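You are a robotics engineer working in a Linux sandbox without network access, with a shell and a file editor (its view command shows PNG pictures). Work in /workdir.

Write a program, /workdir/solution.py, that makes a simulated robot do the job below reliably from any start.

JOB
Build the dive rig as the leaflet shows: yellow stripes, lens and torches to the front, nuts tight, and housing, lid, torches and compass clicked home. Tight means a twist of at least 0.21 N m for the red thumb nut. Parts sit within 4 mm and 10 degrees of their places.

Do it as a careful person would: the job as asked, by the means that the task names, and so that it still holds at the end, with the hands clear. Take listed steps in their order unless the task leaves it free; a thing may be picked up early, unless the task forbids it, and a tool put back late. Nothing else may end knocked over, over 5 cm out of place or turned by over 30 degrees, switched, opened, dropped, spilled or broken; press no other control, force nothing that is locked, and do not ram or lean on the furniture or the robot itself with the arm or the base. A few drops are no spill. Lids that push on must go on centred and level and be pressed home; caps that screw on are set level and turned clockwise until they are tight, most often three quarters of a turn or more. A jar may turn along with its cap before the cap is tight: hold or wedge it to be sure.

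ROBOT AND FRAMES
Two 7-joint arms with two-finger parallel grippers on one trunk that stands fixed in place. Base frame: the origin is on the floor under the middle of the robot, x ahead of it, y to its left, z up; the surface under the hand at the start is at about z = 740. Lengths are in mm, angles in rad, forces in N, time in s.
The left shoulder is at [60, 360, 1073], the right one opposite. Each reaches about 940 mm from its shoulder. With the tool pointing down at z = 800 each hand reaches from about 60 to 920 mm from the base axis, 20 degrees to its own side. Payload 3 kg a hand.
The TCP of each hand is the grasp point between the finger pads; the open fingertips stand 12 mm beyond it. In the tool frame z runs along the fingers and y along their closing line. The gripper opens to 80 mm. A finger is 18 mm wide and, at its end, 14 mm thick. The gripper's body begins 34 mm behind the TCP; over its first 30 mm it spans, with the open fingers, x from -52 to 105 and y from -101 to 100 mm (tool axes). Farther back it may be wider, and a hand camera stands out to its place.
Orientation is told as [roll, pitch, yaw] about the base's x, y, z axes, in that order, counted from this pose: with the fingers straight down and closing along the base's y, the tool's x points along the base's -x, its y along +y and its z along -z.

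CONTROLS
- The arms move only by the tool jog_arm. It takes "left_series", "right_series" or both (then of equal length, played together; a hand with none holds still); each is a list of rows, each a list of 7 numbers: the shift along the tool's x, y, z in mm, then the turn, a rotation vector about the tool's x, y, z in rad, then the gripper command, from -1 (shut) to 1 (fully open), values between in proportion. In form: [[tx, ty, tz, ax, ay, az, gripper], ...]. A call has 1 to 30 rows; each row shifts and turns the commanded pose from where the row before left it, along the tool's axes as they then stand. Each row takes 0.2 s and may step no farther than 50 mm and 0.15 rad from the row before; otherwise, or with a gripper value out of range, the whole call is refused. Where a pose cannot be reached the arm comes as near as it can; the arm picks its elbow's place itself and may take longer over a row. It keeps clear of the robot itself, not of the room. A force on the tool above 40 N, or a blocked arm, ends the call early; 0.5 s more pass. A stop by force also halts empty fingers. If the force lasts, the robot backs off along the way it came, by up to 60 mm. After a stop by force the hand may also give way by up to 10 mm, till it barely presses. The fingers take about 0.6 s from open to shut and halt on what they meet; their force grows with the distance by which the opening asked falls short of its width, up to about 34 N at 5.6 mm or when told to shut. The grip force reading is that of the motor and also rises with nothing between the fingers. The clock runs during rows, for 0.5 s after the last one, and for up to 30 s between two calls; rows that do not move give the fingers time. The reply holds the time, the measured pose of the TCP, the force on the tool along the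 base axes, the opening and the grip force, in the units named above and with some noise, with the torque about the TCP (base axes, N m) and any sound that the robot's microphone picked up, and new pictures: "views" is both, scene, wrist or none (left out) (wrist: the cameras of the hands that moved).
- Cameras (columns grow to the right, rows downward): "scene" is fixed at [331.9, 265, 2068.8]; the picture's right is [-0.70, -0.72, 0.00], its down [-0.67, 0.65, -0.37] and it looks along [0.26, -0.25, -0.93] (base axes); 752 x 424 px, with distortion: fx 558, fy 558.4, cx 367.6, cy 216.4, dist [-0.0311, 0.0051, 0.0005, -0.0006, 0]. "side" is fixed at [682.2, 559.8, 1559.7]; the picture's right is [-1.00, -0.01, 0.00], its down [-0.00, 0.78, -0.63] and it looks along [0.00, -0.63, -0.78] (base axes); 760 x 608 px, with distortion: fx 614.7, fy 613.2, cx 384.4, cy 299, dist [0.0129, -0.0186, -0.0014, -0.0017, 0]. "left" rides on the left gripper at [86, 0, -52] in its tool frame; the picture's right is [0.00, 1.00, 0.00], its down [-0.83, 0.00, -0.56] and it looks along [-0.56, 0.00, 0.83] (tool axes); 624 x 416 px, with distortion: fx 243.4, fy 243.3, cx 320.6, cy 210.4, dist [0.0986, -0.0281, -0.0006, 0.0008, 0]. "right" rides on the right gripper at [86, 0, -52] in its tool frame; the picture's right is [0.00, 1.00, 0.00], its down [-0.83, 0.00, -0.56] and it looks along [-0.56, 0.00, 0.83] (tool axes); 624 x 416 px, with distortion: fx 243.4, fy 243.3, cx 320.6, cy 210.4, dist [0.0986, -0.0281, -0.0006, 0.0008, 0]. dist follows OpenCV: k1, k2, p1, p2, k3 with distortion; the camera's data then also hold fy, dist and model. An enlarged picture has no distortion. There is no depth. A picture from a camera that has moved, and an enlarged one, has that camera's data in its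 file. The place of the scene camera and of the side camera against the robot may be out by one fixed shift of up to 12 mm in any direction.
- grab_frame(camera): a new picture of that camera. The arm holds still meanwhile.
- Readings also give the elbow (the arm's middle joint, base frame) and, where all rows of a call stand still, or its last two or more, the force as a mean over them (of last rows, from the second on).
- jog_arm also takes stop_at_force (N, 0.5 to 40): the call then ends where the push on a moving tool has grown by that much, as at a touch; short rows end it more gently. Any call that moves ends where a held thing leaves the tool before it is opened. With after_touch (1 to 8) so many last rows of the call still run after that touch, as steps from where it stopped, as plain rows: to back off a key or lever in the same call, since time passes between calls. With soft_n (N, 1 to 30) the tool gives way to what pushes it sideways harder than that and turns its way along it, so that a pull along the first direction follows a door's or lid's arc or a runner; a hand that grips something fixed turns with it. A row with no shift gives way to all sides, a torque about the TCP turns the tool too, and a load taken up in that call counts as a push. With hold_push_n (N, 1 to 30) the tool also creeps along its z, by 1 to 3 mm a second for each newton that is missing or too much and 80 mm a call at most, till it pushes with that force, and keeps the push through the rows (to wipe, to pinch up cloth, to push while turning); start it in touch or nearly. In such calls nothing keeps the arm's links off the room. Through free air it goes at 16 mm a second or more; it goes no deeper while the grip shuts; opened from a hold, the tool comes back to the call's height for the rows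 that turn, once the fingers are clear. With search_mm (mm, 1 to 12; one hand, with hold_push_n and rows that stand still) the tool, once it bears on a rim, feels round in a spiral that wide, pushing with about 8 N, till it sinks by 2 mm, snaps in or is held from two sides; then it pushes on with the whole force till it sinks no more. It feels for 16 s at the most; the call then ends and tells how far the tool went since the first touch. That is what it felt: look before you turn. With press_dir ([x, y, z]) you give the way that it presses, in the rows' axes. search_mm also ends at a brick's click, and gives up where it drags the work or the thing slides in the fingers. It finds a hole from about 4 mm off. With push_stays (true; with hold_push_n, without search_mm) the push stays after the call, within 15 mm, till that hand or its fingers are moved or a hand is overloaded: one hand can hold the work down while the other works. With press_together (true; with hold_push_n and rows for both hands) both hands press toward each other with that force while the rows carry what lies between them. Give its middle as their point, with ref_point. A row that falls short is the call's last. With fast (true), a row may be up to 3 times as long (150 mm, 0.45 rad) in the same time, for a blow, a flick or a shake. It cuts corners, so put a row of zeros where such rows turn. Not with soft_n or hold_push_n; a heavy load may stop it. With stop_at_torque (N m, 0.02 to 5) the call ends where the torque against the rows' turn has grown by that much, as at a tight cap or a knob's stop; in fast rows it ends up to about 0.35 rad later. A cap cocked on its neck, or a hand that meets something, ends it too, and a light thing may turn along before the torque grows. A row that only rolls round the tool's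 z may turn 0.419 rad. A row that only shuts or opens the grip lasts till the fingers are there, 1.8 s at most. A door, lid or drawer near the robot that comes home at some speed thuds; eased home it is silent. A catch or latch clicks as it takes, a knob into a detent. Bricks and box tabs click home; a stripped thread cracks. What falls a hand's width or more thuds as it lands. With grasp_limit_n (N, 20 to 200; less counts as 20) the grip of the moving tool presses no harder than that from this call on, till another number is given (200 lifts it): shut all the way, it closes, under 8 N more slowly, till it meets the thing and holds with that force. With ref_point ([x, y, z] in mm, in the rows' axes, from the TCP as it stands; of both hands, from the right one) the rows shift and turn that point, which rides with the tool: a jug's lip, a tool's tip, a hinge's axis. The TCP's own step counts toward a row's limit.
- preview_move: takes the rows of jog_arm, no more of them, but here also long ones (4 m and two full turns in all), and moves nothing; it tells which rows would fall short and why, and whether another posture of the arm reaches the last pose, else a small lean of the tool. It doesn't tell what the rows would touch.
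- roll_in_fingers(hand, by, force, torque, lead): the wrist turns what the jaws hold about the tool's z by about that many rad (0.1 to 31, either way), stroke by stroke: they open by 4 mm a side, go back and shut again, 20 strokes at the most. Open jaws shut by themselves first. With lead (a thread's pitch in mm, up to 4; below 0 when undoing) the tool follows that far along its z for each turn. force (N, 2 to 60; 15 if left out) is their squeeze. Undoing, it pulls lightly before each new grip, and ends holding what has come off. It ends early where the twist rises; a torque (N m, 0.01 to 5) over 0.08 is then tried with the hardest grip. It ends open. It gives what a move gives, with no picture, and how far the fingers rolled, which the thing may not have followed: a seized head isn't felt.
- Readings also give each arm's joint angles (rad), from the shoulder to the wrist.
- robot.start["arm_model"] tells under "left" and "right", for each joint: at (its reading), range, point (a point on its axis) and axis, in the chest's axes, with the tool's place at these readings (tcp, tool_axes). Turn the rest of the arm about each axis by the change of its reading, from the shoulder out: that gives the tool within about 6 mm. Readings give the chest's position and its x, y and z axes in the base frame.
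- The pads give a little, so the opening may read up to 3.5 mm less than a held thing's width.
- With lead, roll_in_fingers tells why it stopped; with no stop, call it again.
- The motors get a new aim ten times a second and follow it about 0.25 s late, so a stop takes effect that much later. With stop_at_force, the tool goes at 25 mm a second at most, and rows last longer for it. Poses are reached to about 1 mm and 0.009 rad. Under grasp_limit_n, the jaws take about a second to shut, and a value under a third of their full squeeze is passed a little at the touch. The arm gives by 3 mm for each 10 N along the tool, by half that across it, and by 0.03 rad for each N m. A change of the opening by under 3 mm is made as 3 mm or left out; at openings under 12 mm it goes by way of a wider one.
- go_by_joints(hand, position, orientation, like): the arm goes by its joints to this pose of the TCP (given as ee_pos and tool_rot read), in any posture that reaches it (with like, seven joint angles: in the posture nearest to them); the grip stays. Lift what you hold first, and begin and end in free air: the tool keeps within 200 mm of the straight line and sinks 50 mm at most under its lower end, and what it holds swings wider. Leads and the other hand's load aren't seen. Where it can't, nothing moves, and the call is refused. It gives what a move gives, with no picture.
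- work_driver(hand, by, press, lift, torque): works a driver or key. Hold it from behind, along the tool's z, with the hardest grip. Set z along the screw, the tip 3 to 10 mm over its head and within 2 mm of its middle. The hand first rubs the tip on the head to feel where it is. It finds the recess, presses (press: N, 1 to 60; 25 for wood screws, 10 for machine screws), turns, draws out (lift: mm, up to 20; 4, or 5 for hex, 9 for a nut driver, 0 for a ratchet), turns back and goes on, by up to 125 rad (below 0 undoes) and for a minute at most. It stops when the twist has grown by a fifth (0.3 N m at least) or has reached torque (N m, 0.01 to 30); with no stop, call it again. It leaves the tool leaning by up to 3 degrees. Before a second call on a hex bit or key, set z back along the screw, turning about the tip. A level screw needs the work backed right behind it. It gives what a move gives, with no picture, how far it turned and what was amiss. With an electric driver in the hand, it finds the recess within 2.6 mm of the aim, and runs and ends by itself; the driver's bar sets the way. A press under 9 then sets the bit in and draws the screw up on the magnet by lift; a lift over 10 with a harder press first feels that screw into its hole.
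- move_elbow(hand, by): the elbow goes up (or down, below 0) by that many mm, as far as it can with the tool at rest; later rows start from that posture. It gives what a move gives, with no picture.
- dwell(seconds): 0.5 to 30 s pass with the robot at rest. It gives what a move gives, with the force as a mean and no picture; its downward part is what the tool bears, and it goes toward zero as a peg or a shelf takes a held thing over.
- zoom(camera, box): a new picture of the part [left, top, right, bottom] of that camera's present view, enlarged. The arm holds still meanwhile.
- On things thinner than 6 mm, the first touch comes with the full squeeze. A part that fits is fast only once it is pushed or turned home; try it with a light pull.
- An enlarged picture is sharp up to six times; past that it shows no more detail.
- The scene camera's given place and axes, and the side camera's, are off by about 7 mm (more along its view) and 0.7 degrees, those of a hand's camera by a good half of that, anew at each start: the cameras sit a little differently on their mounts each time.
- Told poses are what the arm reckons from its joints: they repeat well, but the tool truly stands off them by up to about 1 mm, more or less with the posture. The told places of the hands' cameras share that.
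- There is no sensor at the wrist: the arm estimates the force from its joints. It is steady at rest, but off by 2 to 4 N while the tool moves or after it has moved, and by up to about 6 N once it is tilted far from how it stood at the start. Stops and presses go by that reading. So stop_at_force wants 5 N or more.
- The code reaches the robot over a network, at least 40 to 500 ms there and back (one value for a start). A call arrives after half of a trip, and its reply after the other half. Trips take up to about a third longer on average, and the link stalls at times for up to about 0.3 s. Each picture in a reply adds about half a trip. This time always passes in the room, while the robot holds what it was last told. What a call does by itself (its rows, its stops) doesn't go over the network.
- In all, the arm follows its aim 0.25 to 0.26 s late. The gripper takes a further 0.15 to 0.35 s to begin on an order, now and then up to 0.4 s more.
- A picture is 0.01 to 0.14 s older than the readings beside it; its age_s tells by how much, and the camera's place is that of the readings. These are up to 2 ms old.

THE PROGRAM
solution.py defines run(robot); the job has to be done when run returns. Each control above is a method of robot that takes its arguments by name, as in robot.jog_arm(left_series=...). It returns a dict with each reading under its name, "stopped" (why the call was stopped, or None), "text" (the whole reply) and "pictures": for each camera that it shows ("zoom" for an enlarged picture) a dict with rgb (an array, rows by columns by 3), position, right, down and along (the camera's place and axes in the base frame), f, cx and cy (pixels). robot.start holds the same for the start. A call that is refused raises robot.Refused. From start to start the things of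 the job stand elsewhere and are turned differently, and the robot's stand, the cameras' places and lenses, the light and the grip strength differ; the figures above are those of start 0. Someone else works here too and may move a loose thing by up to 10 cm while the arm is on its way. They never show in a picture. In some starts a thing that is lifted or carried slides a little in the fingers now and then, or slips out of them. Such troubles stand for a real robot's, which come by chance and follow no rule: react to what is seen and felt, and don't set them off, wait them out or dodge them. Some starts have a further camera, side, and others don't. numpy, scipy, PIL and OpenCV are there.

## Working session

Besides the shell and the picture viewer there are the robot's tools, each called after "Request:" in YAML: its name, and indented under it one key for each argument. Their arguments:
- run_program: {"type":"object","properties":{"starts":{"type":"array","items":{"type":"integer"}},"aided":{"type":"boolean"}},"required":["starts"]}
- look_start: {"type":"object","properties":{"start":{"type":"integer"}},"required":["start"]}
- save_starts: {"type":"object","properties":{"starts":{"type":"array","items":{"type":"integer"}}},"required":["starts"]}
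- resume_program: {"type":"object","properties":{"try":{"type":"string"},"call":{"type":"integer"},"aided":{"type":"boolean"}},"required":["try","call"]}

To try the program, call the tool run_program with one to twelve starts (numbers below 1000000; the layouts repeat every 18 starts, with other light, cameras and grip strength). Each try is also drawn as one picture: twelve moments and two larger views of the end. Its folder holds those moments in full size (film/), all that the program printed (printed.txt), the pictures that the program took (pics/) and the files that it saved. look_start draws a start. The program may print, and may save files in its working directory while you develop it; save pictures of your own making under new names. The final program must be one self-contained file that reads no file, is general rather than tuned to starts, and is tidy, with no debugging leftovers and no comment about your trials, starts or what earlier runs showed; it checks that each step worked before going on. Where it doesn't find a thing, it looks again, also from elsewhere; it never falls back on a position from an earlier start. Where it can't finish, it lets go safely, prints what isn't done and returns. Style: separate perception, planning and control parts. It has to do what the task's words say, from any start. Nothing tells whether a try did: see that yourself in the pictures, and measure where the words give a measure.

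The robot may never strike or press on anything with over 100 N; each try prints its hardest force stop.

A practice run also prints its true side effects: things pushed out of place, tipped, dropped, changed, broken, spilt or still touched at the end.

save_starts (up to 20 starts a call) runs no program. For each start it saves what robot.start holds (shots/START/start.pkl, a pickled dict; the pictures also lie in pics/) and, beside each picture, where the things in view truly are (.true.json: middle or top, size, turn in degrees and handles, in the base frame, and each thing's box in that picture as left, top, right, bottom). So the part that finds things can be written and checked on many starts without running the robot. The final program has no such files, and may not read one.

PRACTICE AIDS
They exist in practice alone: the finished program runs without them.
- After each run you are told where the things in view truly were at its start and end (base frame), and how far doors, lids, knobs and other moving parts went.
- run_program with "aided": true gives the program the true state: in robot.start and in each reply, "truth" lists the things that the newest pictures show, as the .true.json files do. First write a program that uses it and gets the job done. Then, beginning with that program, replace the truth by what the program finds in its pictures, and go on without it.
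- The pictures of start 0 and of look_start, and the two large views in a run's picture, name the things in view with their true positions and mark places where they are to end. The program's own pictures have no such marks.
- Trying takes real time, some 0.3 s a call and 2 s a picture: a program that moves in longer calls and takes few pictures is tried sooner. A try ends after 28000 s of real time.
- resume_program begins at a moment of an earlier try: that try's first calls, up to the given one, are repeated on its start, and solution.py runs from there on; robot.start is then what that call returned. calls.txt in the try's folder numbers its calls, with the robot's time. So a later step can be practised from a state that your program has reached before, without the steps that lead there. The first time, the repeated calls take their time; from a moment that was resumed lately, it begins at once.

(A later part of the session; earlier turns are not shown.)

```bash
cd /workdir && cat src/00_head.py src/10_geometry.py src/20_shapes.py src/21_parts.py src/22_hand.py src/23_kinds.py
```

```text
"""Builds the dive rig of the leaflet with a two-armed robot."""

from dataclasses import dataclass, field
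from functools import cached_property, lru_cache
from itertools import product

import cv2
import numpy as np
from numpy import pi
from numpy.linalg import inv, norm
from scipy.ndimage import gaussian_filter1d
from scipy.spatial.transform import Rotation
# ----------------------------------------------------------------------------
# Geometry: poses are 4 x 4 matrices, lengths are mm
# ----------------------------------------------------------------------------

UP = np.array([0.0, 0.0, 1.0])
TOOL_DOWN = np.diag([-1.0, 1.0, -1.0, 1.0])


def pose(x=0.0, y=0.0, z=0.0, yaw=0.0, pitch=0.0, roll=0.0):
    T = np.eye(4)
    T[:3, :3] = Rotation.from_euler("xyz", [roll, pitch, yaw]).as_matrix()
    T[:3, 3] = x, y, z
    return T


def twist(step):
    """The pose for a shift (first three numbers) and a rotation vector."""
    T = np.eye(4)
    T[:3, :3] = cv2.Rodrigues(np.array(step[3:6], float))[0]
    T[:3, 3] = step[:3]
    return T


def apply(T, points):
    return np.asarray(points, float) @ T[:3, :3].T + T[:3, 3]


def shifted(T, by):
    out = T.copy()
    out[:3, 3] += by
    return out


def raised(T, by):
    return shifted(T, by * UP)


def placed(T, position):
    out = T.copy()
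    out[:3, 3] = position
    return out


def nudged(T, step):
    """T shifted, and turned about its own origin, along the outer axes."""
    return placed(twist(step) @ T, T[:3, 3] + step[:3])


def turn_between(A, B):
    """The rotation vector, in the outer axes, that turns A into B."""
    return Rotation.from_matrix(B[:3, :3] @ A[:3, :3].T).as_rotvec()


def blend(A, B, share):
    return nudged(A, share * np.r_[B[:3, 3] - A[:3, 3], turn_between(A, B)])


def gap_between(A, B):
    return float(norm(A[:3, 3] - B[:3, 3]))


def heading(T):
    return float(np.arctan2(T[1, 0], T[0, 0]))


def lean(T):
    return float(np.arccos(np.clip(T[2, 2], -1, 1)))


def wrap(angle):
    return (angle + pi) % (2 * pi) - pi


def unit(v):
    return v / np.maximum(norm(v, axis=-1, keepdims=True), 1e-9)


def box_distance(points, centre, half):
    """Signed distance from points to an upright box."""
    d = np.abs(points - centre) - half
    return norm(np.maximum(d, 0), axis=-1) + np.minimum(d.max(axis=-1), 0)
# ----------------------------------------------------------------------------
# Shapes: every thing is a union of profiles swept round a rectangle
# ----------------------------------------------------------------------------

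COLOURS = ("any", "clear", "steel", "white", "black", "blue", "yellow", "red",
           "orange", "teal", "beige")
ANY, CLEAR, STEEL, WHITE, BLACK, BLUE, YELLOW, RED, ORANGE, TEAL, BEIGE = range(11)


@dataclass
class Solid:
    """A profile of (radius, height) points, swept round a rectangle's outline.

    The profile runs up the outer wall. With a core of zero the solid is round.
    ends is "caps", "loop" (a tube) or "hole" (a pocket in another solid).
    """
    colour: object
    profile: list
    core: tuple = (0.0, 0.0)
    at: np.ndarray = field(default_factory=pose)
    ends: str = "caps"


def slab(colour, size, z, corner=0.3, bevel=0.0, at=None):
    """A block from height z[0] to z[1] with round corners and bevelled rims."""
    low, high = z
    profile = [(corner, low), (corner, high)]
    if bevel:
        profile = [(corner - bevel, low), (corner, low + bevel),
                   (corner, high - bevel), (corner - bevel, high)]
    return Solid(colour, profile, (size[0] / 2 - corner, size[1] / 2 - corner),
                 pose() if at is None else at)


def outline(core, radius, steps=8):
    """The corners of a rounded rectangle, and the outward way of each side."""
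    corner = max(radius, 0.0)
    half = np.maximum(np.array(core) + radius - corner, 0.0)
    angle = (np.arange(4)[:, None] + np.linspace(0, 1, steps + 1)) * pi / 2
    signs = np.repeat([[1, 1], [-1, 1], [-1, -1], [1, -1]], steps + 1, axis=0)
    angle = angle.ravel()
    points = signs * half + corner * np.c_[np.cos(angle), np.sin(angle)]
    middle = (angle + np.r_[angle[1:], 2 * pi]) / 2
    return points, np.c_[np.cos(middle), np.sin(middle)]


def along_ring(points, spacing):
    """Evenly spaced points on a closed line, with the side each lies on."""
    sides = np.roll(points, -1, axis=0) - points
    ends = np.r_[0, np.cumsum(norm(sides, axis=1))]
    count = max(int(round(ends[-1] / spacing)), 8)
    s = (np.arange(count) + 0.5) * ends[-1] / count
    side = np.clip(np.searchsorted(ends, s) - 1, 0, len(points) - 1)
    return points[side] + unit(sides[side]) * (s - ends[side])[:, None], side


class Shape:
    """Sample points of a thing's edges and surface, and its triangles."""

    def __init__(self, solids, spacing=2.0):
        self.solids = solids
        edges, surface, triangles = [], [], []
        for number, solid in enumerate(solids):
            self._sweep(number, solid, spacing, edges, surface, triangles)
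        (self.edge, self.tangent, self.left, self.right, self.edge_colours,
         self.crease, self.tag) = (np.concatenate(c) for c in zip(*edges))
        self.surface, self.normal, self.colour = (np.concatenate(c) for c in zip(*surface))
        self.triangles, self.facing, self.opaque = (np.concatenate(c) for c in zip(*triangles))
        self.low, self.high = self.edge.min(axis=0), self.edge.max(axis=0)
        self.middle = (self.low + self.high) / 2
        self.radius = float(norm(self.edge - self.middle, axis=1).max())
        self.skin = np.concatenate([self.edge, self.surface])
        self.shell = np.concatenate([self.edge[self.crease], self.surface])
        self._drop_covered_surface()

    @staticmethod
    def _sweep(number, solid, spacing, edges, surface, triangles):
        profile = [tuple(map(float, p)) for p in solid.profile]
        inner = -min(solid.core)
        if solid.ends == "caps":
            profile = [(inner, profile[0][1])] + profile + [(inner, profile[-1][1])]
        elif solid.ends == "loop":
            profile = profile + profile[:1]
        else:
            profile = [(profile[0][0] + 0.3, profile[0][1])] + profile
        count = len(profile) - 1
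        colours = np.broadcast_to(solid.colour, count)
        R = solid.at[:3, :3]
        way = outline(solid.core, 1.0)[1]

        def ring(radius, z):
            flat = outline(solid.core, radius)[0]
            return apply(solid.at, np.c_[flat, np.full(len(flat), z)])

        def add_edges(points, tangent, left, right, pair, crease, index):
            n = len(points)
            edges.append((points, unit(tangent), left, right, np.tile(pair, (n, 1)),
                          np.full(n, crease), np.tile([number, index], (n, 1))))

        rings = [ring(*p) for p in profile]
        steps = np.diff(profile, axis=0)
        flat = unit(np.c_[steps[:, 1], -steps[:, 0]])
        normals = [np.c_[way * n[0], np.full(len(way), n[1])] @ R.T for n in flat]
        for j in range(count):
            a, b, length = rings[j], rings[j + 1], norm(steps[j])
            a2, b2 = np.roll(a, -1, axis=0), np.roll(b, -1, axis=0)
            if solid.ends != "hole":
                faces = np.concatenate([np.stack([a, a2, b2], 1), np.stack([a, b2, b], 1)])
                keep = norm(np.cross(faces[:, 1] - faces[:, 0], faces[:, 2] - faces[:, 0]), axis=1) > 1e-6
                triangles.append((faces[keep], np.tile(normals[j], (2, 1))[keep],
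                                  np.full(keep.sum(), colours[j] != CLEAR)))
                rows = max(int(round(length / (1.6 * spacing))), int(length > 1.8))
                for share in (np.arange(rows) + 0.5) / max(rows, 1):
                    points, side = along_ring(ring(*(profile[j] + share * steps[j])), 1.6 * spacing)
                    surface.append((points, normals[j][side], np.full(len(side), colours[j])))
                rows = int(round(length / spacing)) if abs(flat[j, 0]) > 0.3 else 0
                for share in (np.arange(rows) + 0.5) / max(rows, 1):
                    add_edges(a + share * (b - a), b - a, np.roll(normals[j], 1, axis=0),
                              normals[j], [colours[j]] * 2, False, -1)
            if j > 0 or solid.ends == "loop":
                crease = flat[j] @ flat[j - 1] < 0.9 or colours[j] != colours[j - 1]
                points, side = along_ring(a, spacing)
                add_edges(points, (a2 - a)[side], normals[j][side], normals[j - 1][side],
                          [colours[j], colours[j - 1]], crease, j - (solid.ends != "loop"))

    def _drop_covered_surface(self):
        """Leave out surface points that lie under a stripe or in another solid."""
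        keep = np.ones(len(self.surface), bool)
        for solid in self.solids:
            radius, z = np.array(solid.profile, float).T
            if solid.ends == "loop":
                continue
            local = apply(inv(solid.at), self.surface + 0.05 * self.normal)
            out = box_distance(local[:, :2], 0, np.array(solid.core)) - radius.min()
            top = z.max() + (0.5 if solid.ends == "hole" else 0)
            keep &= ~((out < 0) & (local[:, 2] > z.min()) & (local[:, 2] < top))
        self.surface, self.normal, self.colour = self.surface[keep], self.normal[keep], self.colour[keep]


class Wire:
    """Straight edges, each a (start, end, colour to its right), seen from one side."""

    def __init__(self, lines, facing):
        counts = [max(int(norm(b - a) / 0.8), 4) for a, b, _ in lines]
        self.edge = np.concatenate([np.linspace(a, b, n) for (a, b, _), n in zip(lines, counts)])
        self.tangent = np.repeat([unit(b - a) for a, b, _ in lines], counts, axis=0)
        self.edge_colours = np.repeat([(ANY, colour) for _, _, colour in lines], counts, axis=0)
        self.left = self.right = np.tile(facing, (len(self.edge), 1))
        self.crease = np.ones(len(self.edge), bool)
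        self.surface = self.normal = self.facing = np.zeros((0, 3))
        self.triangles, self.opaque = np.zeros((0, 3, 3)), np.zeros(0, bool)
        self.colour, self.middle, self.radius = np.zeros(0, int), np.zeros(3), 0.0


# The things of the job. Each stands on z = 0, its length along x, its front to -y.

TABLE = 740.0
TRAY_FLOOR = 4.0
POST, PIN, SOCKET = 92.0, 46.0, 134.0
FORWARD = pose(roll=pi / 2)


def both(x):
    return pose(-x), pose(x)


def tube(colour, outer, inner, height, bevel):
    return Solid(colour, [(outer - bevel, 0), (outer, bevel), (outer, height - bevel),
                          (outer - bevel, height), (inner, height), (inner, 0)], ends="loop")


def hole(radius, top, bottom, at=pose(), core=(0.0, 0.0)):
    return Solid(ANY, [(radius + 0.8, top), (radius, top - 0.8), (radius, bottom)], core, at, "hole")


def tray(length, depth):
    return Solid(BEIGE, [(7, 0), (7, 10), (4.5, 10), (4.5, TRAY_FLOOR)], (length / 2 - 7, depth / 2 - 7))


SOLIDS = {
    "base": [
        slab(BLUE, (240, 76), (0.5, 12), 14.5, 0.6),
        slab(YELLOW, (200, 6), (11.9, 12.2), 2, at=pose(y=-33)),
        Solid(BLACK, [(5, 12), (5, 19), (4, 20), (2, 20), (0.8, 18.5), (0.8, 12)], (38, 19),
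              pose(y=4), "loop"),
        *[Solid(STEEL, [(5, 12), (5, 115.5), (4, 116.5), (4, 130), (3, 131.2)], at=T) for T in both(POST)]],
    "housing": [
        Solid(CLEAR, [(5, 0), (5, 37.4), (4.4, 38), (1.5, 38), (0.6, 37.2), (0.6, 4)], (33, 14), ends="loop"),
        *[slab(BLACK, (8.8, 9.2), (10.3, 35.8), at=T @ pose(y=-23.6)) for T in both(22.5)],
        slab(BLACK, (36.2, 9.2), (10.3, 12.7), at=pose(y=-23.6)),
        *[slab(BLACK, (1, 12), (22, 37), 0.2, at=T) for T in both(37.6)]],
    "camera": [
        slab(WHITE, (64, 26), (0, 44), 5.3, 1.2),
        slab(RED, (10, 8), (43.9, 44.3), 3.4, at=pose(20)),
        slab(BLACK, (25.8, 25.8), (12.9, 13.3), 4, at=pose(z=24) @ FORWARD),
        slab(BLACK, (52, 31), (-13.2, -12.9), at=pose(z=22.5) @ FORWARD)],
    "lid": [slab(TEAL, (76, 38), (0, 16), 5.4, 1.2)],
    "filter": [slab(ORANGE, (44, 40), (-2, 2), 4, at=pose(z=20) @ FORWARD)],
    "weight": [tube(STEEL, 23, 5.7, 12, 1)],
    "grip": [tube(BLACK, 14.8, 5.9, 84, 1.0)],
    "bar": [
        slab(BLUE, (296, 35.8), (0, 8), 5, 0.7),
        slab(YELLOW, (280, 3.6), (7.9, 8.2), 1, at=pose(y=-15.2)),
        slab(YELLOW, (280, 4.2), (17.8, 18.1), 1, at=pose(z=4) @ FORWARD),
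        *[Solid(STEEL, [(4, 8), (4, 33.5), (2.5, 35)], at=T) for T in both(PIN)],
        *[hole(5.8, 8, 0, T) for T in both(POST)],
        *[hole(1, 8, 0, T, (4.7, 4.7)) for T in both(SOCKET)],
        hole(12, 8, 3)],
    "nut": [Solid(RED, [(9.6, 0), (9.6, 3), (14.9, 5), (14.9, 14.8), (13.9, 16), (4.2, 16), (4.2, 0)],
                  ends="loop")],
    "compass": [
        Solid([BLACK] * 6 + [WHITE], [(10.5, 0), (10.5, 5), (14.9, 5), (14.9, 18), (13.9, 19), (12, 19)]),
        slab(RED, (2.4, 10), (18.9, 19.2), at=pose(y=5)),
        slab(BLACK, (2.4, 10), (18.9, 19.2), at=pose(y=-5))],
    "float": [tube(YELLOW, 17.9, 4.7, 44, 3)],
    "torch": [
        Solid([BLACK] * 5 + [RED, BLACK, BLACK, BLACK, WHITE, YELLOW],
              [(12.8, -28), (14.9, -26), (14.9, 9), (17.9, 14), (17.9, 17), (17.9, 22), (17.9, 27),
               (16.9, 28), (15, 28), (5, 28)], at=pose(z=44) @ FORWARD),
        Solid(BLACK, [(10.8, 8), (10.8, 12), (6.8, 15), (6.8, 30)]),
        slab(BLACK, (10, 10), (0, 8))],
    "first tray": [
        tray(228, 288),
        slab(WHITE, (62, 22), (4, 16), 2, at=pose(62, -87)),
        *[Solid(WHITE, [(3.5, 4), (3.5, 20), (2, 21.5)], at=pose(x, 105)) for x in (-56, 0)]],
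    "second tray": [
        tray(228, 298),
        slab(WHITE, (116, 36), (4, 16), 3, at=pose(-38, 97)),
        *[slab(WHITE, (52, 10), (4, 14), at=pose(72, y)) for y in (71, -69)]],
    "leaflet": [slab(WHITE, (421, 3), (0, 297), at=pose(roll=-0.5))],
}


# The hand, in the tool frame.

CAMERA_MOUNT = pose(86.4, 0, -52, yaw=pi / 2, roll=-0.5975)

# Edges of the pad and of the link of one finger, with y from the pad's face.
FINGER_EDGES = np.array([
    [[8.64, 1.57, 10.30], [8.74, 8.37, 10.36]], [[9.49, 9.35, 8.54], [9.60, 9.35, -4.76]],
    [[7.85, 7.93, -5.84], [-6.15, 7.91, -5.87]], [[-7.88, 7.42, -5.49], [-7.77, 0.93, -5.37]],
    [[-8.24, 0.17, -4.47], [-8.46, 0.16, 0.18]], [[9.74, 16.33, -7.01], [11.12, 27.14, -25.54]],
    [[9.84, 8.91, -7.50], [10.80, 16.09, -19.86]], [[-8.28, 8.72, -7.16], [-9.02, 14.29, -16.92]]])
PAD_EDGES = 5


def finger_wire(opening):
    lines = []
    for number, (a, b) in enumerate(FINGER_EDGES + [0, opening / 2, 0]):
        colour = BLACK if number < PAD_EDGES else ANY
        lines += [(a, b, colour), (b * [1, -1, 1], a * [1, -1, 1], colour)]
    return Wire(lines, [1.0, 0.0, -1.0])


def finger_solids(opening):
    """Pad, link and carrier of both fingers."""
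    solids = []
    for side in (pose(), pose(yaw=pi)):
        face = side @ pose(y=opening / 2)
        solids += [slab(ANY, (18.4, 14.6), (-4.8, 12), at=face @ pose(y=7.1)),
                   slab(ANY, (19, 8), (-26, 1), at=face @ pose(y=11.7, z=-3.5, roll=0.535)),
                   slab(ANY, (20, 16), (-36, -21), at=face @ pose(y=23))]
    return solids


@lru_cache(maxsize=None)
def finger_shape(opening):
    return Shape(finger_solids(opening), spacing=20)


# Palm, its thick middle, plug, camera, the camera's bracket, flange and wrist.
HAND_SOLIDS = [
    slab(ANY, (40, 203), (-100, -34), 8), slab(ANY, (64, 130), (-110, -62), 25),
    slab(ANY, (34, 38), (-82, -42), at=pose(-35)), slab(ANY, (35, 28), (-72, -34), at=pose(87.5)),
    slab(ANY, (70, 28), (-110, -58), at=pose(50)), slab(ANY, (96, 96), (-170, -110), 48),
    slab(ANY, (120, 120), (-280, -170), 60)]


@lru_cache(maxsize=None)
def hand_points():
    return np.concatenate([Shape(HAND_SOLIDS[:5], 3.2).shell, Shape(HAND_SOLIDS[5:], 5.0).shell])


@lru_cache(maxsize=None)
def finger_points(opening):
    return Shape(finger_solids(opening), 2.0).shell


def distance_to(solids, points):
    """The least distance from points to solids of upright walls."""
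    least = np.inf
    for solid in solids:
        radius, z = np.array(solid.profile, float).T
        local = apply(inv(solid.at), points)
        out = box_distance(local[:, :2], 0, np.array(solid.core)) - radius.max()
        least = min(least, box_distance(np.c_[out, local[:, 2]], [-1e3, z.mean()], [1e3, np.ptp(z) / 2]).min())
    return least


@dataclass(eq=False)
class Kind:
    """A kind of thing: how many there are, and what it is known by.

    turns is the number of headings at which it looks the same (0: it is round);
    foot is its height over the tray's floor where a holder carries it.
    """
    name: str
    count: int
    key: int
    turns: int = 1
    foot: float = 0.0

    @cached_property
    def shape(self):
        return Shape(SOLIDS[self.name], 2.0 if self.count else 4.0)


KINDS = {kind.name: kind for kind in (
    Kind("first tray", 0, BEIGE), Kind("second tray", 0, BEIGE), Kind("leaflet", 0, WHITE),
    Kind("base", 1, BLUE), Kind("bar", 1, BLUE, foot=7), Kind("float", 2, YELLOW, 0),
    Kind("nut", 2, RED, 0), Kind("lid", 1, TEAL, 2), Kind("filter", 1, ORANGE, 2, foot=2),
    Kind("torch", 2, RED, foot=4), Kind("camera", 1, RED), Kind("grip", 2, BLACK, 0),
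    Kind("compass", 1, BLACK), Kind("housing", 1, BLACK), Kind("weight", 2, STEEL, 0))}
```

```bash
cd /workdir && cat src/30_view.py src/31_fit.py src/32_find.py
```

```text
# ----------------------------------------------------------------------------
# Perception: pictures
# ----------------------------------------------------------------------------

# Hue (degrees), its tolerance, and the least saturation of the coloured parts.
HUES = {BLUE: (217, 13, 0.42), YELLOW: (46, 9, 0.42), RED: (1, 8, 0.42),
        ORANGE: (21, 7, 0.45), TEAL: (185, 13, 0.32)}


def ramp(value, zero, one):
    return np.clip((value - zero) / (one - zero), 0, 1)


class View:
    """A picture, with the place and lens of its camera."""

    def __init__(self, picture, place=None, grey=None):
        self.rgb = np.asarray(picture["rgb"])
        self.pose = place
        self.focal = np.array([picture["f"], picture.get("fy", picture["f"])], float)
        self.centre = np.array([picture["cx"], picture["cy"]], float)
        self.grey = np.percentile(self.rgb[::4, ::4], 70, axis=(0, 1)) if grey is None else grey
        self.size = np.array(self.rgb.shape[1::-1])
        self.blockers = []
        if picture.get("dist") is not None:
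            K = np.array([[self.focal[0], 0, self.centre[0]],
                          [0, self.focal[1], self.centre[1]], [0, 0, 1]])
            self.rgb = cv2.undistort(self.rgb, K, np.array(picture["dist"], float))

    def pixels(self, local):
        """Where points, given in the camera's frame, show in the picture."""
        return local[..., :2] / np.maximum(local[..., 2:], 1.0) * self.focal + self.centre

    def project(self, points):
        return self.pixels(apply(inv(self.pose), points))

    def inside(self, uv, margin=3):
        return ((uv > margin) & (uv < self.size - 1 - margin)).all(axis=-1)

    def on_plane(self, uv, z):
        """The points at height z that show at these pixels."""
        rays = np.c_[(uv - self.centre) / self.focal, np.ones(len(uv))] @ self.pose[:3, :3].T
        reach = (z - self.pose[2, 3]) / np.minimum(rays[:, 2], -1e-3)
        return self.pose[:3, 3] + rays * reach[:, None]

    @cached_property
    def balanced(self):
        """The picture, smoothed and scaled so that the table top is grey 1."""
        return cv2.GaussianBlur(self.rgb.astype(np.float32), (0, 0), 0.7) / self.grey.astype(np.float32)

    @cached_property
    def tone(self):
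        """Brightness on a scale on which dark and light edges count alike."""
        return np.sqrt(self.balanced + np.float32(0.04))

    @cached_property
    def colours(self):
        """For each pixel and each of COLOURS, how well they match (0 to 1)."""
        hue, sat, value = cv2.split(cv2.cvtColor(self.balanced, cv2.COLOR_RGB2HSV))
        out = np.ones(hue.shape + (len(COLOURS),), np.float32)
        for colour, (middle, width, least) in HUES.items():
            off = np.abs((hue - middle + 180) % 360 - 180)
            out[..., colour] = (ramp(off, 1.5 * width, width) * ramp(sat, least - 0.15, least)
                                * ramp(value * sat, 0.04, 0.09))
        dull = ramp(value * sat, 0.36, 0.24)
        out[..., BLACK] = ramp(value, 0.65, 0.48) * ramp(value * sat, 0.15, 0.09)
        out[..., WHITE] = dull * ramp(value, 0.5, 0.75)
        out[..., STEEL] = out[..., CLEAR] = dull * ramp(value, 0.25, 0.45)
        warm = ramp(np.abs(hue - 42), 25, 15)
        out[..., BEIGE] = warm * ramp(sat, 0.06, 0.1) * ramp(sat, 0.4, 0.3) * ramp(value, 0.3, 0.5)
        return out

    def lookup(self, image, uv, *layer):
        col = np.clip(np.rint(uv[..., 0]).astype(int), 0, self.size[0] - 1)
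        row = np.clip(np.rint(uv[..., 1]).astype(int), 0, self.size[1] - 1)
        return image[(row, col, *layer)]

    def match(self, uv, colour):
        """How well the pixels at uv match the colours that are expected there."""
        return self.lookup(self.colours, uv, colour)

    def covered(self, things, margin=2):
        """A mask of the pixels that the hand or these (shape, pose) pairs cover."""
        mask = np.zeros(self.rgb.shape[:2], np.uint8)
        for shape, T in list(things) + self.blockers:
            faces = apply(inv(self.pose) @ T, shape.triangles[shape.opaque])
            corners = self.pixels(faces[faces[..., 2].min(axis=1) > 5])
            for face in np.rint(corners[self.inside(corners, -150).any(axis=1)]).astype(np.int32):
                cv2.fillConvexPoly(mask, face, 1)
        return cv2.dilate(mask, np.ones((2 * margin + 1,) * 2, np.uint8)) > 0


def hidden(points, blockers, slack=1.5):
    """Which points (camera frame) lie behind one of the (shape, pose, glass) blockers."""
    out = np.zeros(len(points), bool)
    if not len(points):
        return out
    depth = np.maximum(points[:, 2], 1.0)
    uv = points[:, :2] / depth[:, None]
    low, high = uv.min(axis=0), uv.max(axis=0)
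    for shape, T, see_through in blockers:
        middle = apply(T, shape.middle)
        if middle[2] - shape.radius > depth.max() or middle[2] + shape.radius < 0:
            continue
        eye = inv(T)[:3, 3]
        front = np.einsum("ij,ij->i", shape.facing, eye - shape.triangles[:, 0]) > 0
        faces = apply(T, shape.triangles[front & (shape.opaque | (not see_through))])
        faces = faces[faces[..., 2].max(axis=1) > 5]
        flat = faces[..., :2] / np.maximum(faces[..., 2:], 1.0)
        behind = faces[..., 2:].min(axis=1) < 1
        lo, hi = np.where(behind, -np.inf, flat.min(axis=1)), np.where(behind, np.inf, flat.max(axis=1))
        near = ((hi > low) & (lo < high)).all(axis=1)
        faces, lo, hi = faces[near], lo[near], hi[near]
        i, k = np.nonzero((uv[:, :1] > lo[:, 0]) & (uv[:, :1] < hi[:, 0])
                          & (uv[:, 1:] > lo[:, 1]) & (uv[:, 1:] < hi[:, 1]))
        sides = np.cross(faces[:, [1, 2, 0]], faces[:, [2, 0, 1]])
        sides /= np.einsum("ij,ij->i", sides[:, 0], faces[:, 0])[:, None, None] + 1e-18
        weights = np.einsum("ijk,ik->ij", sides[k], points[i])
        out[i[(weights > 0).all(axis=1) & (weights.sum(axis=1) * (1 - slack / depth[i]) > 1)]] = True
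    return out


def thinned(indices, most):
    if len(indices) <= most:
        return indices
    return indices[np.linspace(0, len(indices) - 1, most).astype(int)]


class Sighting:
    """The edges and surface of a shape that a view should show at a pose.

    The pose leads from the shape to the camera; blockers are (shape, pose)
    pairs, likewise in the camera's frame.
    """

    def __init__(self, view, shape, T, blockers=(), most=700):
        self.view, self.shape, self.T = view, shape, T
        self.blockers = [(shape, T, False)] + [(s, P, True) for s, P in blockers]
        self.eye = inv(T)[:3, 3]
        ray = self.eye - shape.edge
        left = np.einsum("ij,ij->i", shape.left, ray) > 0
        right = np.einsum("ij,ij->i", shape.right, ray) > 0
        chosen = np.flatnonzero((left != right) | (left & shape.crease))
        chosen = thinned(chosen, 3 * most)
        self.in_picture = float(view.inside(view.pixels(apply(T, shape.edge[chosen]))).mean())
        chosen = self._seen(shape.edge, chosen, most)
        self.index, self.points = chosen, shape.edge[chosen]
        self.uv = view.pixels(apply(T, self.points))
        ahead = view.pixels(apply(T, self.points + 0.1 * shape.tangent[chosen]))
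        self.along = unit(ahead - self.uv)
        self.across = np.c_[self.along[:, 1], -self.along[:, 0]]
        facing = np.c_[left[chosen], right[chosen]]
        self.sides = np.where(facing, shape.edge_colours[chosen], ANY)
        self.rim = facing[:, 0] != facing[:, 1]

    def _seen(self, points, chosen, most):
        local = apply(self.T, points[chosen])
        chosen = thinned(chosen[self.view.inside(self.view.pixels(local)) & (local[:, 2] > 10)], most)
        return chosen[~hidden(apply(self.T, points[chosen]), self.blockers)]

    def colour_matches(self):
        """For each colour that should show: how well it does, and at how many points."""
        shape, out = self.shape, []
        square = np.einsum("ij,ij->i", shape.normal, unit(self.eye - shape.surface)) > 0.25
        groups = [thinned(np.flatnonzero(square & (shape.colour == colour)), 120)
                  for colour in np.unique(shape.colour)]
        if groups:
            chosen = self._seen(shape.surface, np.concatenate(groups), 1000)
            colours = shape.colour[chosen]
            match = self.view.match(self.view.pixels(apply(self.T, shape.surface[chosen])), colours)
            out = [(match[colours == c].mean(), (colours == c).sum()) for c in np.unique(colours)]
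        return np.array(out).reshape(-1, 2)

    def scan(self, reach):
        """Look across each edge, reach pixels to either side, for edges in the picture.

        Leaves the steps at which they were found and their strength.
        """
        steps = np.arange(-reach - 2, reach + 3, dtype=np.float32)
        line = self.uv[:, None] + steps[None, :, None] * self.across[:, None]
        rows = []
        for side in (-2.0, -1.0, 0.0, 1.0, 2.0):
            at = (line + side * self.along[:, None]).astype(np.float32)
            rows.append(cv2.remap(self.view.tone, at[..., 0], at[..., 1], cv2.INTER_LINEAR,
                                  borderMode=cv2.BORDER_REPLICATE))
        mean = sum(rows) / 5
        slope = norm(mean[:, 2:] - mean[:, :-2], axis=2) / 2
        askew = norm(rows[3] - rows[1], axis=2)[:, 2:-2] / 2
        before, here, after = slope[:, :-2], slope[:, 1:-1], slope[:, 2:]
        peak = (here >= before) & (here > after)
        strength = peak * ramp(here, 0.004, 0.02) * ramp(here / (askew + 0.004), 1.0, 2.5)
        line = line[:, 2:-2]
        for side, sign in ((0, 2.0), (1, -2.0)):
            probe = line + sign * self.across[:, None]
            strength *= 0.3 + 0.7 * self.view.match(probe, self.sides[:, side, None])
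        self.strength = strength * self.view.inside(line)
        self.steps = steps[2:-2] + 0.5 * peak * (before - after) / (before - 2 * here + after - 1e-9)
        self.reach = reach

    def nearest(self, shift, width):
        """The picture's edge near each shifted model edge, and how sure it is."""
        off = self.steps - shift[:, None]
        weight = self.strength * np.exp(-0.5 * (off / width) ** 2)
        total = weight.sum(axis=1)
        return (weight * off).sum(axis=1) / (total + 1e-9), total / (total + 0.15)

    def shifts(self, T):
        """How far each edge moves across itself when the pose becomes T."""
        return np.einsum("ij,ij->i", self.view.pixels(apply(T, self.points)) - self.uv, self.across)
# ----------------------------------------------------------------------------
# Perception: fitting shapes to pictures
# ----------------------------------------------------------------------------

@dataclass
class Fit:
    """Fitted numbers, with the shares of edges and of colours that agree."""
    x: np.ndarray
    edges: float
    colours: float
    count: int
    in_picture: float
    spread: np.ndarray
    pose: np.ndarray = None

    @property
    def score(self):
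        return self.edges * self.colours

    @property
    def holds(self):
        """Whether the fit is good enough for a thing that is expected there."""
        return self.edges > 0.42 and self.colours > 0.5 and self.count > 30


def coarse_step(sightings, slopes, x, sigma):
    """The best of many trial steps, from wide to narrow, for edges that move linearly."""
    rng = np.random.default_rng(0)
    chosen = [thinned(np.arange(len(s.uv)), 320 // len(sightings) + 20) for s in sightings]
    J = np.concatenate([slope[c] for slope, c in zip(slopes, chosen)]) * sigma
    strength = np.concatenate([s.strength[c] for s, c in zip(sightings, chosen)])
    reach, rows = sightings[0].reach, np.arange(len(J))
    best, scale = np.zeros((1, len(x))), 1.2
    swing = float(np.sqrt((J ** 2).sum(axis=1).mean()))
    while True:
        width = max(0.2 * scale * swing, 1.0)
        table = gaussian_filter1d(strength, width, axis=1, mode="constant") * width * 2.5
        table = np.pad(np.minimum(table, 1), ((0, 0), (1, 1)))
        trials = np.r_[best, best[rng.integers(len(best), size=2000)]
                       + scale * rng.standard_normal((2000, len(x)))]
        column = np.clip(np.rint(trials @ J.T).astype(int) + reach + 1, 0, 2 * reach + 2)
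        score = table[rows, column].mean(axis=1) - 0.002 * ((trials + x / sigma) ** 2).sum(axis=1)
        best = trials[np.argsort(-score)[:40]]
        if scale * swing < 1.5:
            return best[0] * sigma
        scale *= 0.55


def fit(layout, sigma, rounds=3, search=True):
    """The numbers at which shapes agree best with the edges in their pictures.

    layout(x) lists (view, shape, pose, blockers) as Sighting takes them; sigma
    tells how far each number may be from zero.
    """
    sigma = np.asarray(sigma, float)
    x = np.zeros(len(sigma))
    for turn in range(rounds):
        sightings = [Sighting(*entry) for entry in layout(x)]
        used = [k for k, s in enumerate(sightings) if len(s.uv) > 3]
        sightings = [sightings[k] for k in used]
        if not sightings:
            return Fit(x, 0.0, 0.0, 0, 0.0, sigma)
        probes = [layout(x + 0.01 * step) for step in np.diag(sigma)]
        slopes = [np.column_stack([s.shifts(p[k][2]) for p in probes]) / (0.01 * sigma)
                  for k, s in zip(used, sightings)]
        J = np.concatenate(slopes)
        wide = search and turn < 2
        narrow = 1.0 if turn == 0 else 0.3
        swing = np.percentile(norm(J * sigma, axis=1), 80)
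        for s in sightings:
            s.scan(int(np.clip(2.5 * narrow * swing, 7, 90)) if wide else 7)
        step = coarse_step(sightings, slopes, x * narrow, sigma * narrow) if wide else 0 * x
        for width in (2.0, 1.5, 1.2, 1.0, 1.0, 0.8, 0.8, 0.8):
            found = [s.nearest(slope @ step, width) for s, slope in zip(sightings, slopes)]
            off, weight = (np.concatenate(c) for c in zip(*found))
            H = J.T @ (J * weight[:, None]) + np.diag(4 / sigma ** 2)
            step = step + np.linalg.solve(H, J.T @ (weight * off) - 4 * (x + step) / sigma ** 2)
        x = x + step
    match, count = np.concatenate([s.colour_matches() for s in sightings]).T
    count = np.minimum(count, 15)
    return Fit(x, float(weight.mean() / 0.85), float(match @ count / max(count.sum(), 1)), len(weight),
               max(s.in_picture for s in sightings), 2 * np.sqrt(np.diag(np.linalg.inv(H))))


def fit_pose(views, bodies, sigma, others=(), frame=None, **options):
    """Refine the pose of the first of some (shape, pose) bodies that move as one.

    sigma is given for shifts along and turns about the axes of frame (if left
    out, the first body's axes at its middle). others are bodies that may hide them.
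    """
    shape, guess = bodies[0]
    frame = guess @ pose(*shape.middle) if frame is None else frame
    sigma = np.asarray(sigma, float)
    free = sigma > 0
    cameras = [inv(view.pose) for view in views]
    blockers = [[(s, C @ T) for s, T in list(others) + view.blockers] for view, C in zip(views, cameras)]

    def motion(x):
        step = np.zeros(6)
        step[free] = x
        return frame @ twist(step) @ inv(frame)

    def layout(x):
        entries = []
        for view, C, fixed in zip(views, cameras, blockers):
            moved = [(s, C @ motion(x) @ T) for s, T in bodies]
            entries += [(view, *body, fixed + moved[:k] + moved[k + 1:]) for k, body in enumerate(moved)]
        return entries

    result = fit(layout, sigma[free], **options)
    result.pose = motion(result.x) @ guess
    return result


def camera_mount(shots):
    """A hand camera's pose on its tool, from (view, opening) shots of the fingers."""
    wires = [(view, finger_wire(opening)) for view, opening in shots]
    result = fit(lambda x: [(view, wire, inv(CAMERA_MOUNT @ twist(x)), []) for view, wire in wires],
                 [3, 3, 6, 0.008, 0.008, 0.008])
    TRACE("mount", result.x.round(3), result.edges)
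    return CAMERA_MOUNT @ twist(result.x) if result.edges > 0.5 else None


# ----------------------------------------------------------------------------
# Perception: finding things
# ----------------------------------------------------------------------------

class Template:
    """The coloured surface of a shape in one resting pose, for trying many places at once."""

    def __init__(self, shape, rest, key):
        points, normals = apply(rest, shape.surface), shape.normal @ rest[:3, :3].T
        upper = normals[:, 2] > -0.3
        colours = [c for c in np.unique(shape.colour[upper]) if c not in (ANY, CLEAR, STEEL)]
        groups = [thinned(np.flatnonzero(upper & (shape.colour == c)), 90 if c == key else 30)
                  for c in colours]
        chosen = np.concatenate(groups)
        self.points, self.normals, self.colour = points[chosen], normals[chosen], shape.colour[chosen]
        self.groups = (self.colour[:, None] == np.array(colours)).astype(float)
        self.say = np.where(np.array(colours) == key, 2.0, 1.0)
        self.anchors = self.points[self.colour == key]
        self.radius = norm(self.points[:, :2], axis=1).max()

    @staticmethod
    def turned(points, yaw):
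        c, s = np.cos(yaw)[:, None], np.sin(yaw)[:, None]
        x, y, z = points[..., 0], points[..., 1], points[..., 2]
        return np.stack([c * x - s * y, s * x + c * y, z + 0 * c], axis=-1)

    def spread(self, points, places, z):
        return self.turned(points, places[:, 2]) + (places * [1, 1, 0] + z * UP)[:, None]

    def scores(self, view, places, z):
        """How well the picture's colours agree with each (x, y, yaw)."""
        points = self.spread(self.points, places, z)
        toward = unit(view.pose[:3, 3] - points)
        seen = np.maximum((self.turned(self.normals, places[:, 2]) * toward).sum(axis=-1), 0)
        uv = view.project(points)
        match = np.where(view.inside(uv, 0), view.match(uv, self.colour), 0.5)
        shown = seen @ self.groups
        say = self.say * np.minimum(shown / self.groups.sum(axis=0) * 6, 1)
        return ((seen * match) @ self.groups / (shown + 1e-9) * say).sum(axis=1) / (say.sum(axis=1) + 1e-9)

    def best_place(self, view, pixels, z, yaws):
        """The place, with a yaw in the given range, that best explains a patch of key colour."""
        rng = np.random.default_rng(0)
        anchors = self.anchors[rng.integers(len(self.anchors), size=900)]
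        yaw = rng.uniform(*yaws, size=len(anchors))
        spots = view.on_plane(pixels[rng.integers(len(pixels), size=len(yaw))], z + anchors[:, 2])
        places = np.c_[(spots - self.turned(anchors[:, None], yaw)[:, 0])[:, :2], yaw]
        for step in np.geomspace(self.radius / 5, 0.8, 6):
            places = places[np.argsort(-self.scores(view, places, z))[:20]]
            spread = step * np.array([1, 1, min(1.5 / self.radius, np.ptp(yaws))])
            places = np.r_[places, np.repeat(places, 12, axis=0) + spread * rng.standard_normal((240, 3))]
        scores = self.scores(view, places, z)
        return places[scores.argmax()], scores.max()


class TrayTemplate(Template):
    """A tray is known by being beige just inside its rim and not just outside."""

    def __init__(self, shape):
        super().__init__(shape, pose(), BEIGE)
        rings = [along_ring(outline(shape.high[:2] - 20, 20 + gap)[0], 20)[0] for gap in (-12, -4, 4, 12)]
        self.inner, self.outer = (np.c_[np.r_[a, b], np.full(len(a) + len(b), 6.0)]
                                  for a, b in (rings[:2], rings[2:]))

    def scores(self, view, places, z):
        shares = []
        for ring in (self.inner, self.outer):
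            uv = view.project(self.spread(ring, places, z))
            shares.append(np.where(view.inside(uv, 0), view.match(uv, BEIGE), 0.3).mean(axis=1))
        return shares[0] - 0.7 * shares[1]


class OutlineTemplate(Template):
    """A thing of the table's colour is known by its even top, which ends at its outline."""

    def __init__(self, shape, rest, key):
        super().__init__(shape, rest, key)
        points, side = along_ring(outline(shape.high[:2] - 5, 5)[0], 4)
        out = outline((0, 0), 1)[1][side]
        self.rings = [np.c_[points + gap * out, np.full(len(points), shape.high[2])] for gap in (-3.5, 1.5)]

    def scores(self, view, places, z):
        inner, outer = (view.lookup(view.tone, view.project(self.spread(ring, places, z))).mean(axis=-1)
                        for ring in self.rings)
        top = np.median(inner, axis=1, keepdims=True)
        agree = ramp(np.abs(inner - top), 0.05, 0.01) * ramp(np.abs(outer - top), -0.04, 0.06)
        return super().scores(view, places, z) * (0.2 + 0.8 * agree.mean(axis=1))


def patches(view, colour, taken, least):
    """The pixels of each patch of a colour that is not yet accounted for."""
    mask = ((view.colours[..., colour] > 0.5) & ~taken).astype(np.uint8)
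    joined = cv2.morphologyEx(mask, cv2.MORPH_CLOSE, np.ones((5, 5), np.uint8))
    count, labels, stats, _ = cv2.connectedComponentsWithStats(joined)
    for label in range(1, count):
        if stats[label, cv2.CC_STAT_AREA] >= least:
            yield np.argwhere((labels == label) & (mask > 0))[:, ::-1].astype(float)


def ring_centres(view, radii, z, taken, most=4):
    """The likeliest middles of concentric circles that lie level at height z."""
    corners = view.on_plane(view.size * np.array([[0, 0], [0, 1], [1, 0], [1, 1]]), z)[:, :2]
    low = np.maximum(corners.min(axis=0), view.pose[:2, 3] - 400)
    high = np.minimum(corners.max(axis=0), view.pose[:2, 3] + 500)
    grid = np.stack(np.meshgrid(*map(np.arange, low, high), [z], indexing="ij"), axis=-1)[:, :, 0]
    uv = view.project(grid).astype(np.float32)
    level = cv2.remap(view.tone.mean(axis=2), uv[..., 0], uv[..., 1], cv2.INTER_LINEAR)
    free = cv2.remap((~taken).astype(np.float32), uv[..., 0], uv[..., 1], cv2.INTER_NEAREST)
    gx, gy = np.gradient(cv2.GaussianBlur(level, (0, 0), 0.8))
    ways = (gx + 1j * gy) ** 2 / (gx ** 2 + gy ** 2 + 0.006 ** 2) * free * view.inside(uv)
    reach = int(max(radii)) + 3
    offset = np.add.outer(np.arange(-reach, reach + 1), 1j * np.arange(-reach, reach + 1))
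    kernel = sum(np.exp(-0.5 * (np.abs(offset) - r) ** 2) / r ** 0.5 for r in radii)
    kernel = kernel / kernel.sum() * np.exp(2j * np.angle(offset))
    votes = cv2.filter2D(ways.real, -1, kernel.real) + cv2.filter2D(ways.imag, -1, kernel.imag)
    for _ in range(most):
        i, j = np.unravel_index(votes.argmax(), votes.shape)
        if votes[i, j] < 0.2:
            return
        yield grid[i, j]
        votes[max(i - 15, 0):i + 15, max(j - 15, 0):j + 15] = 0
```

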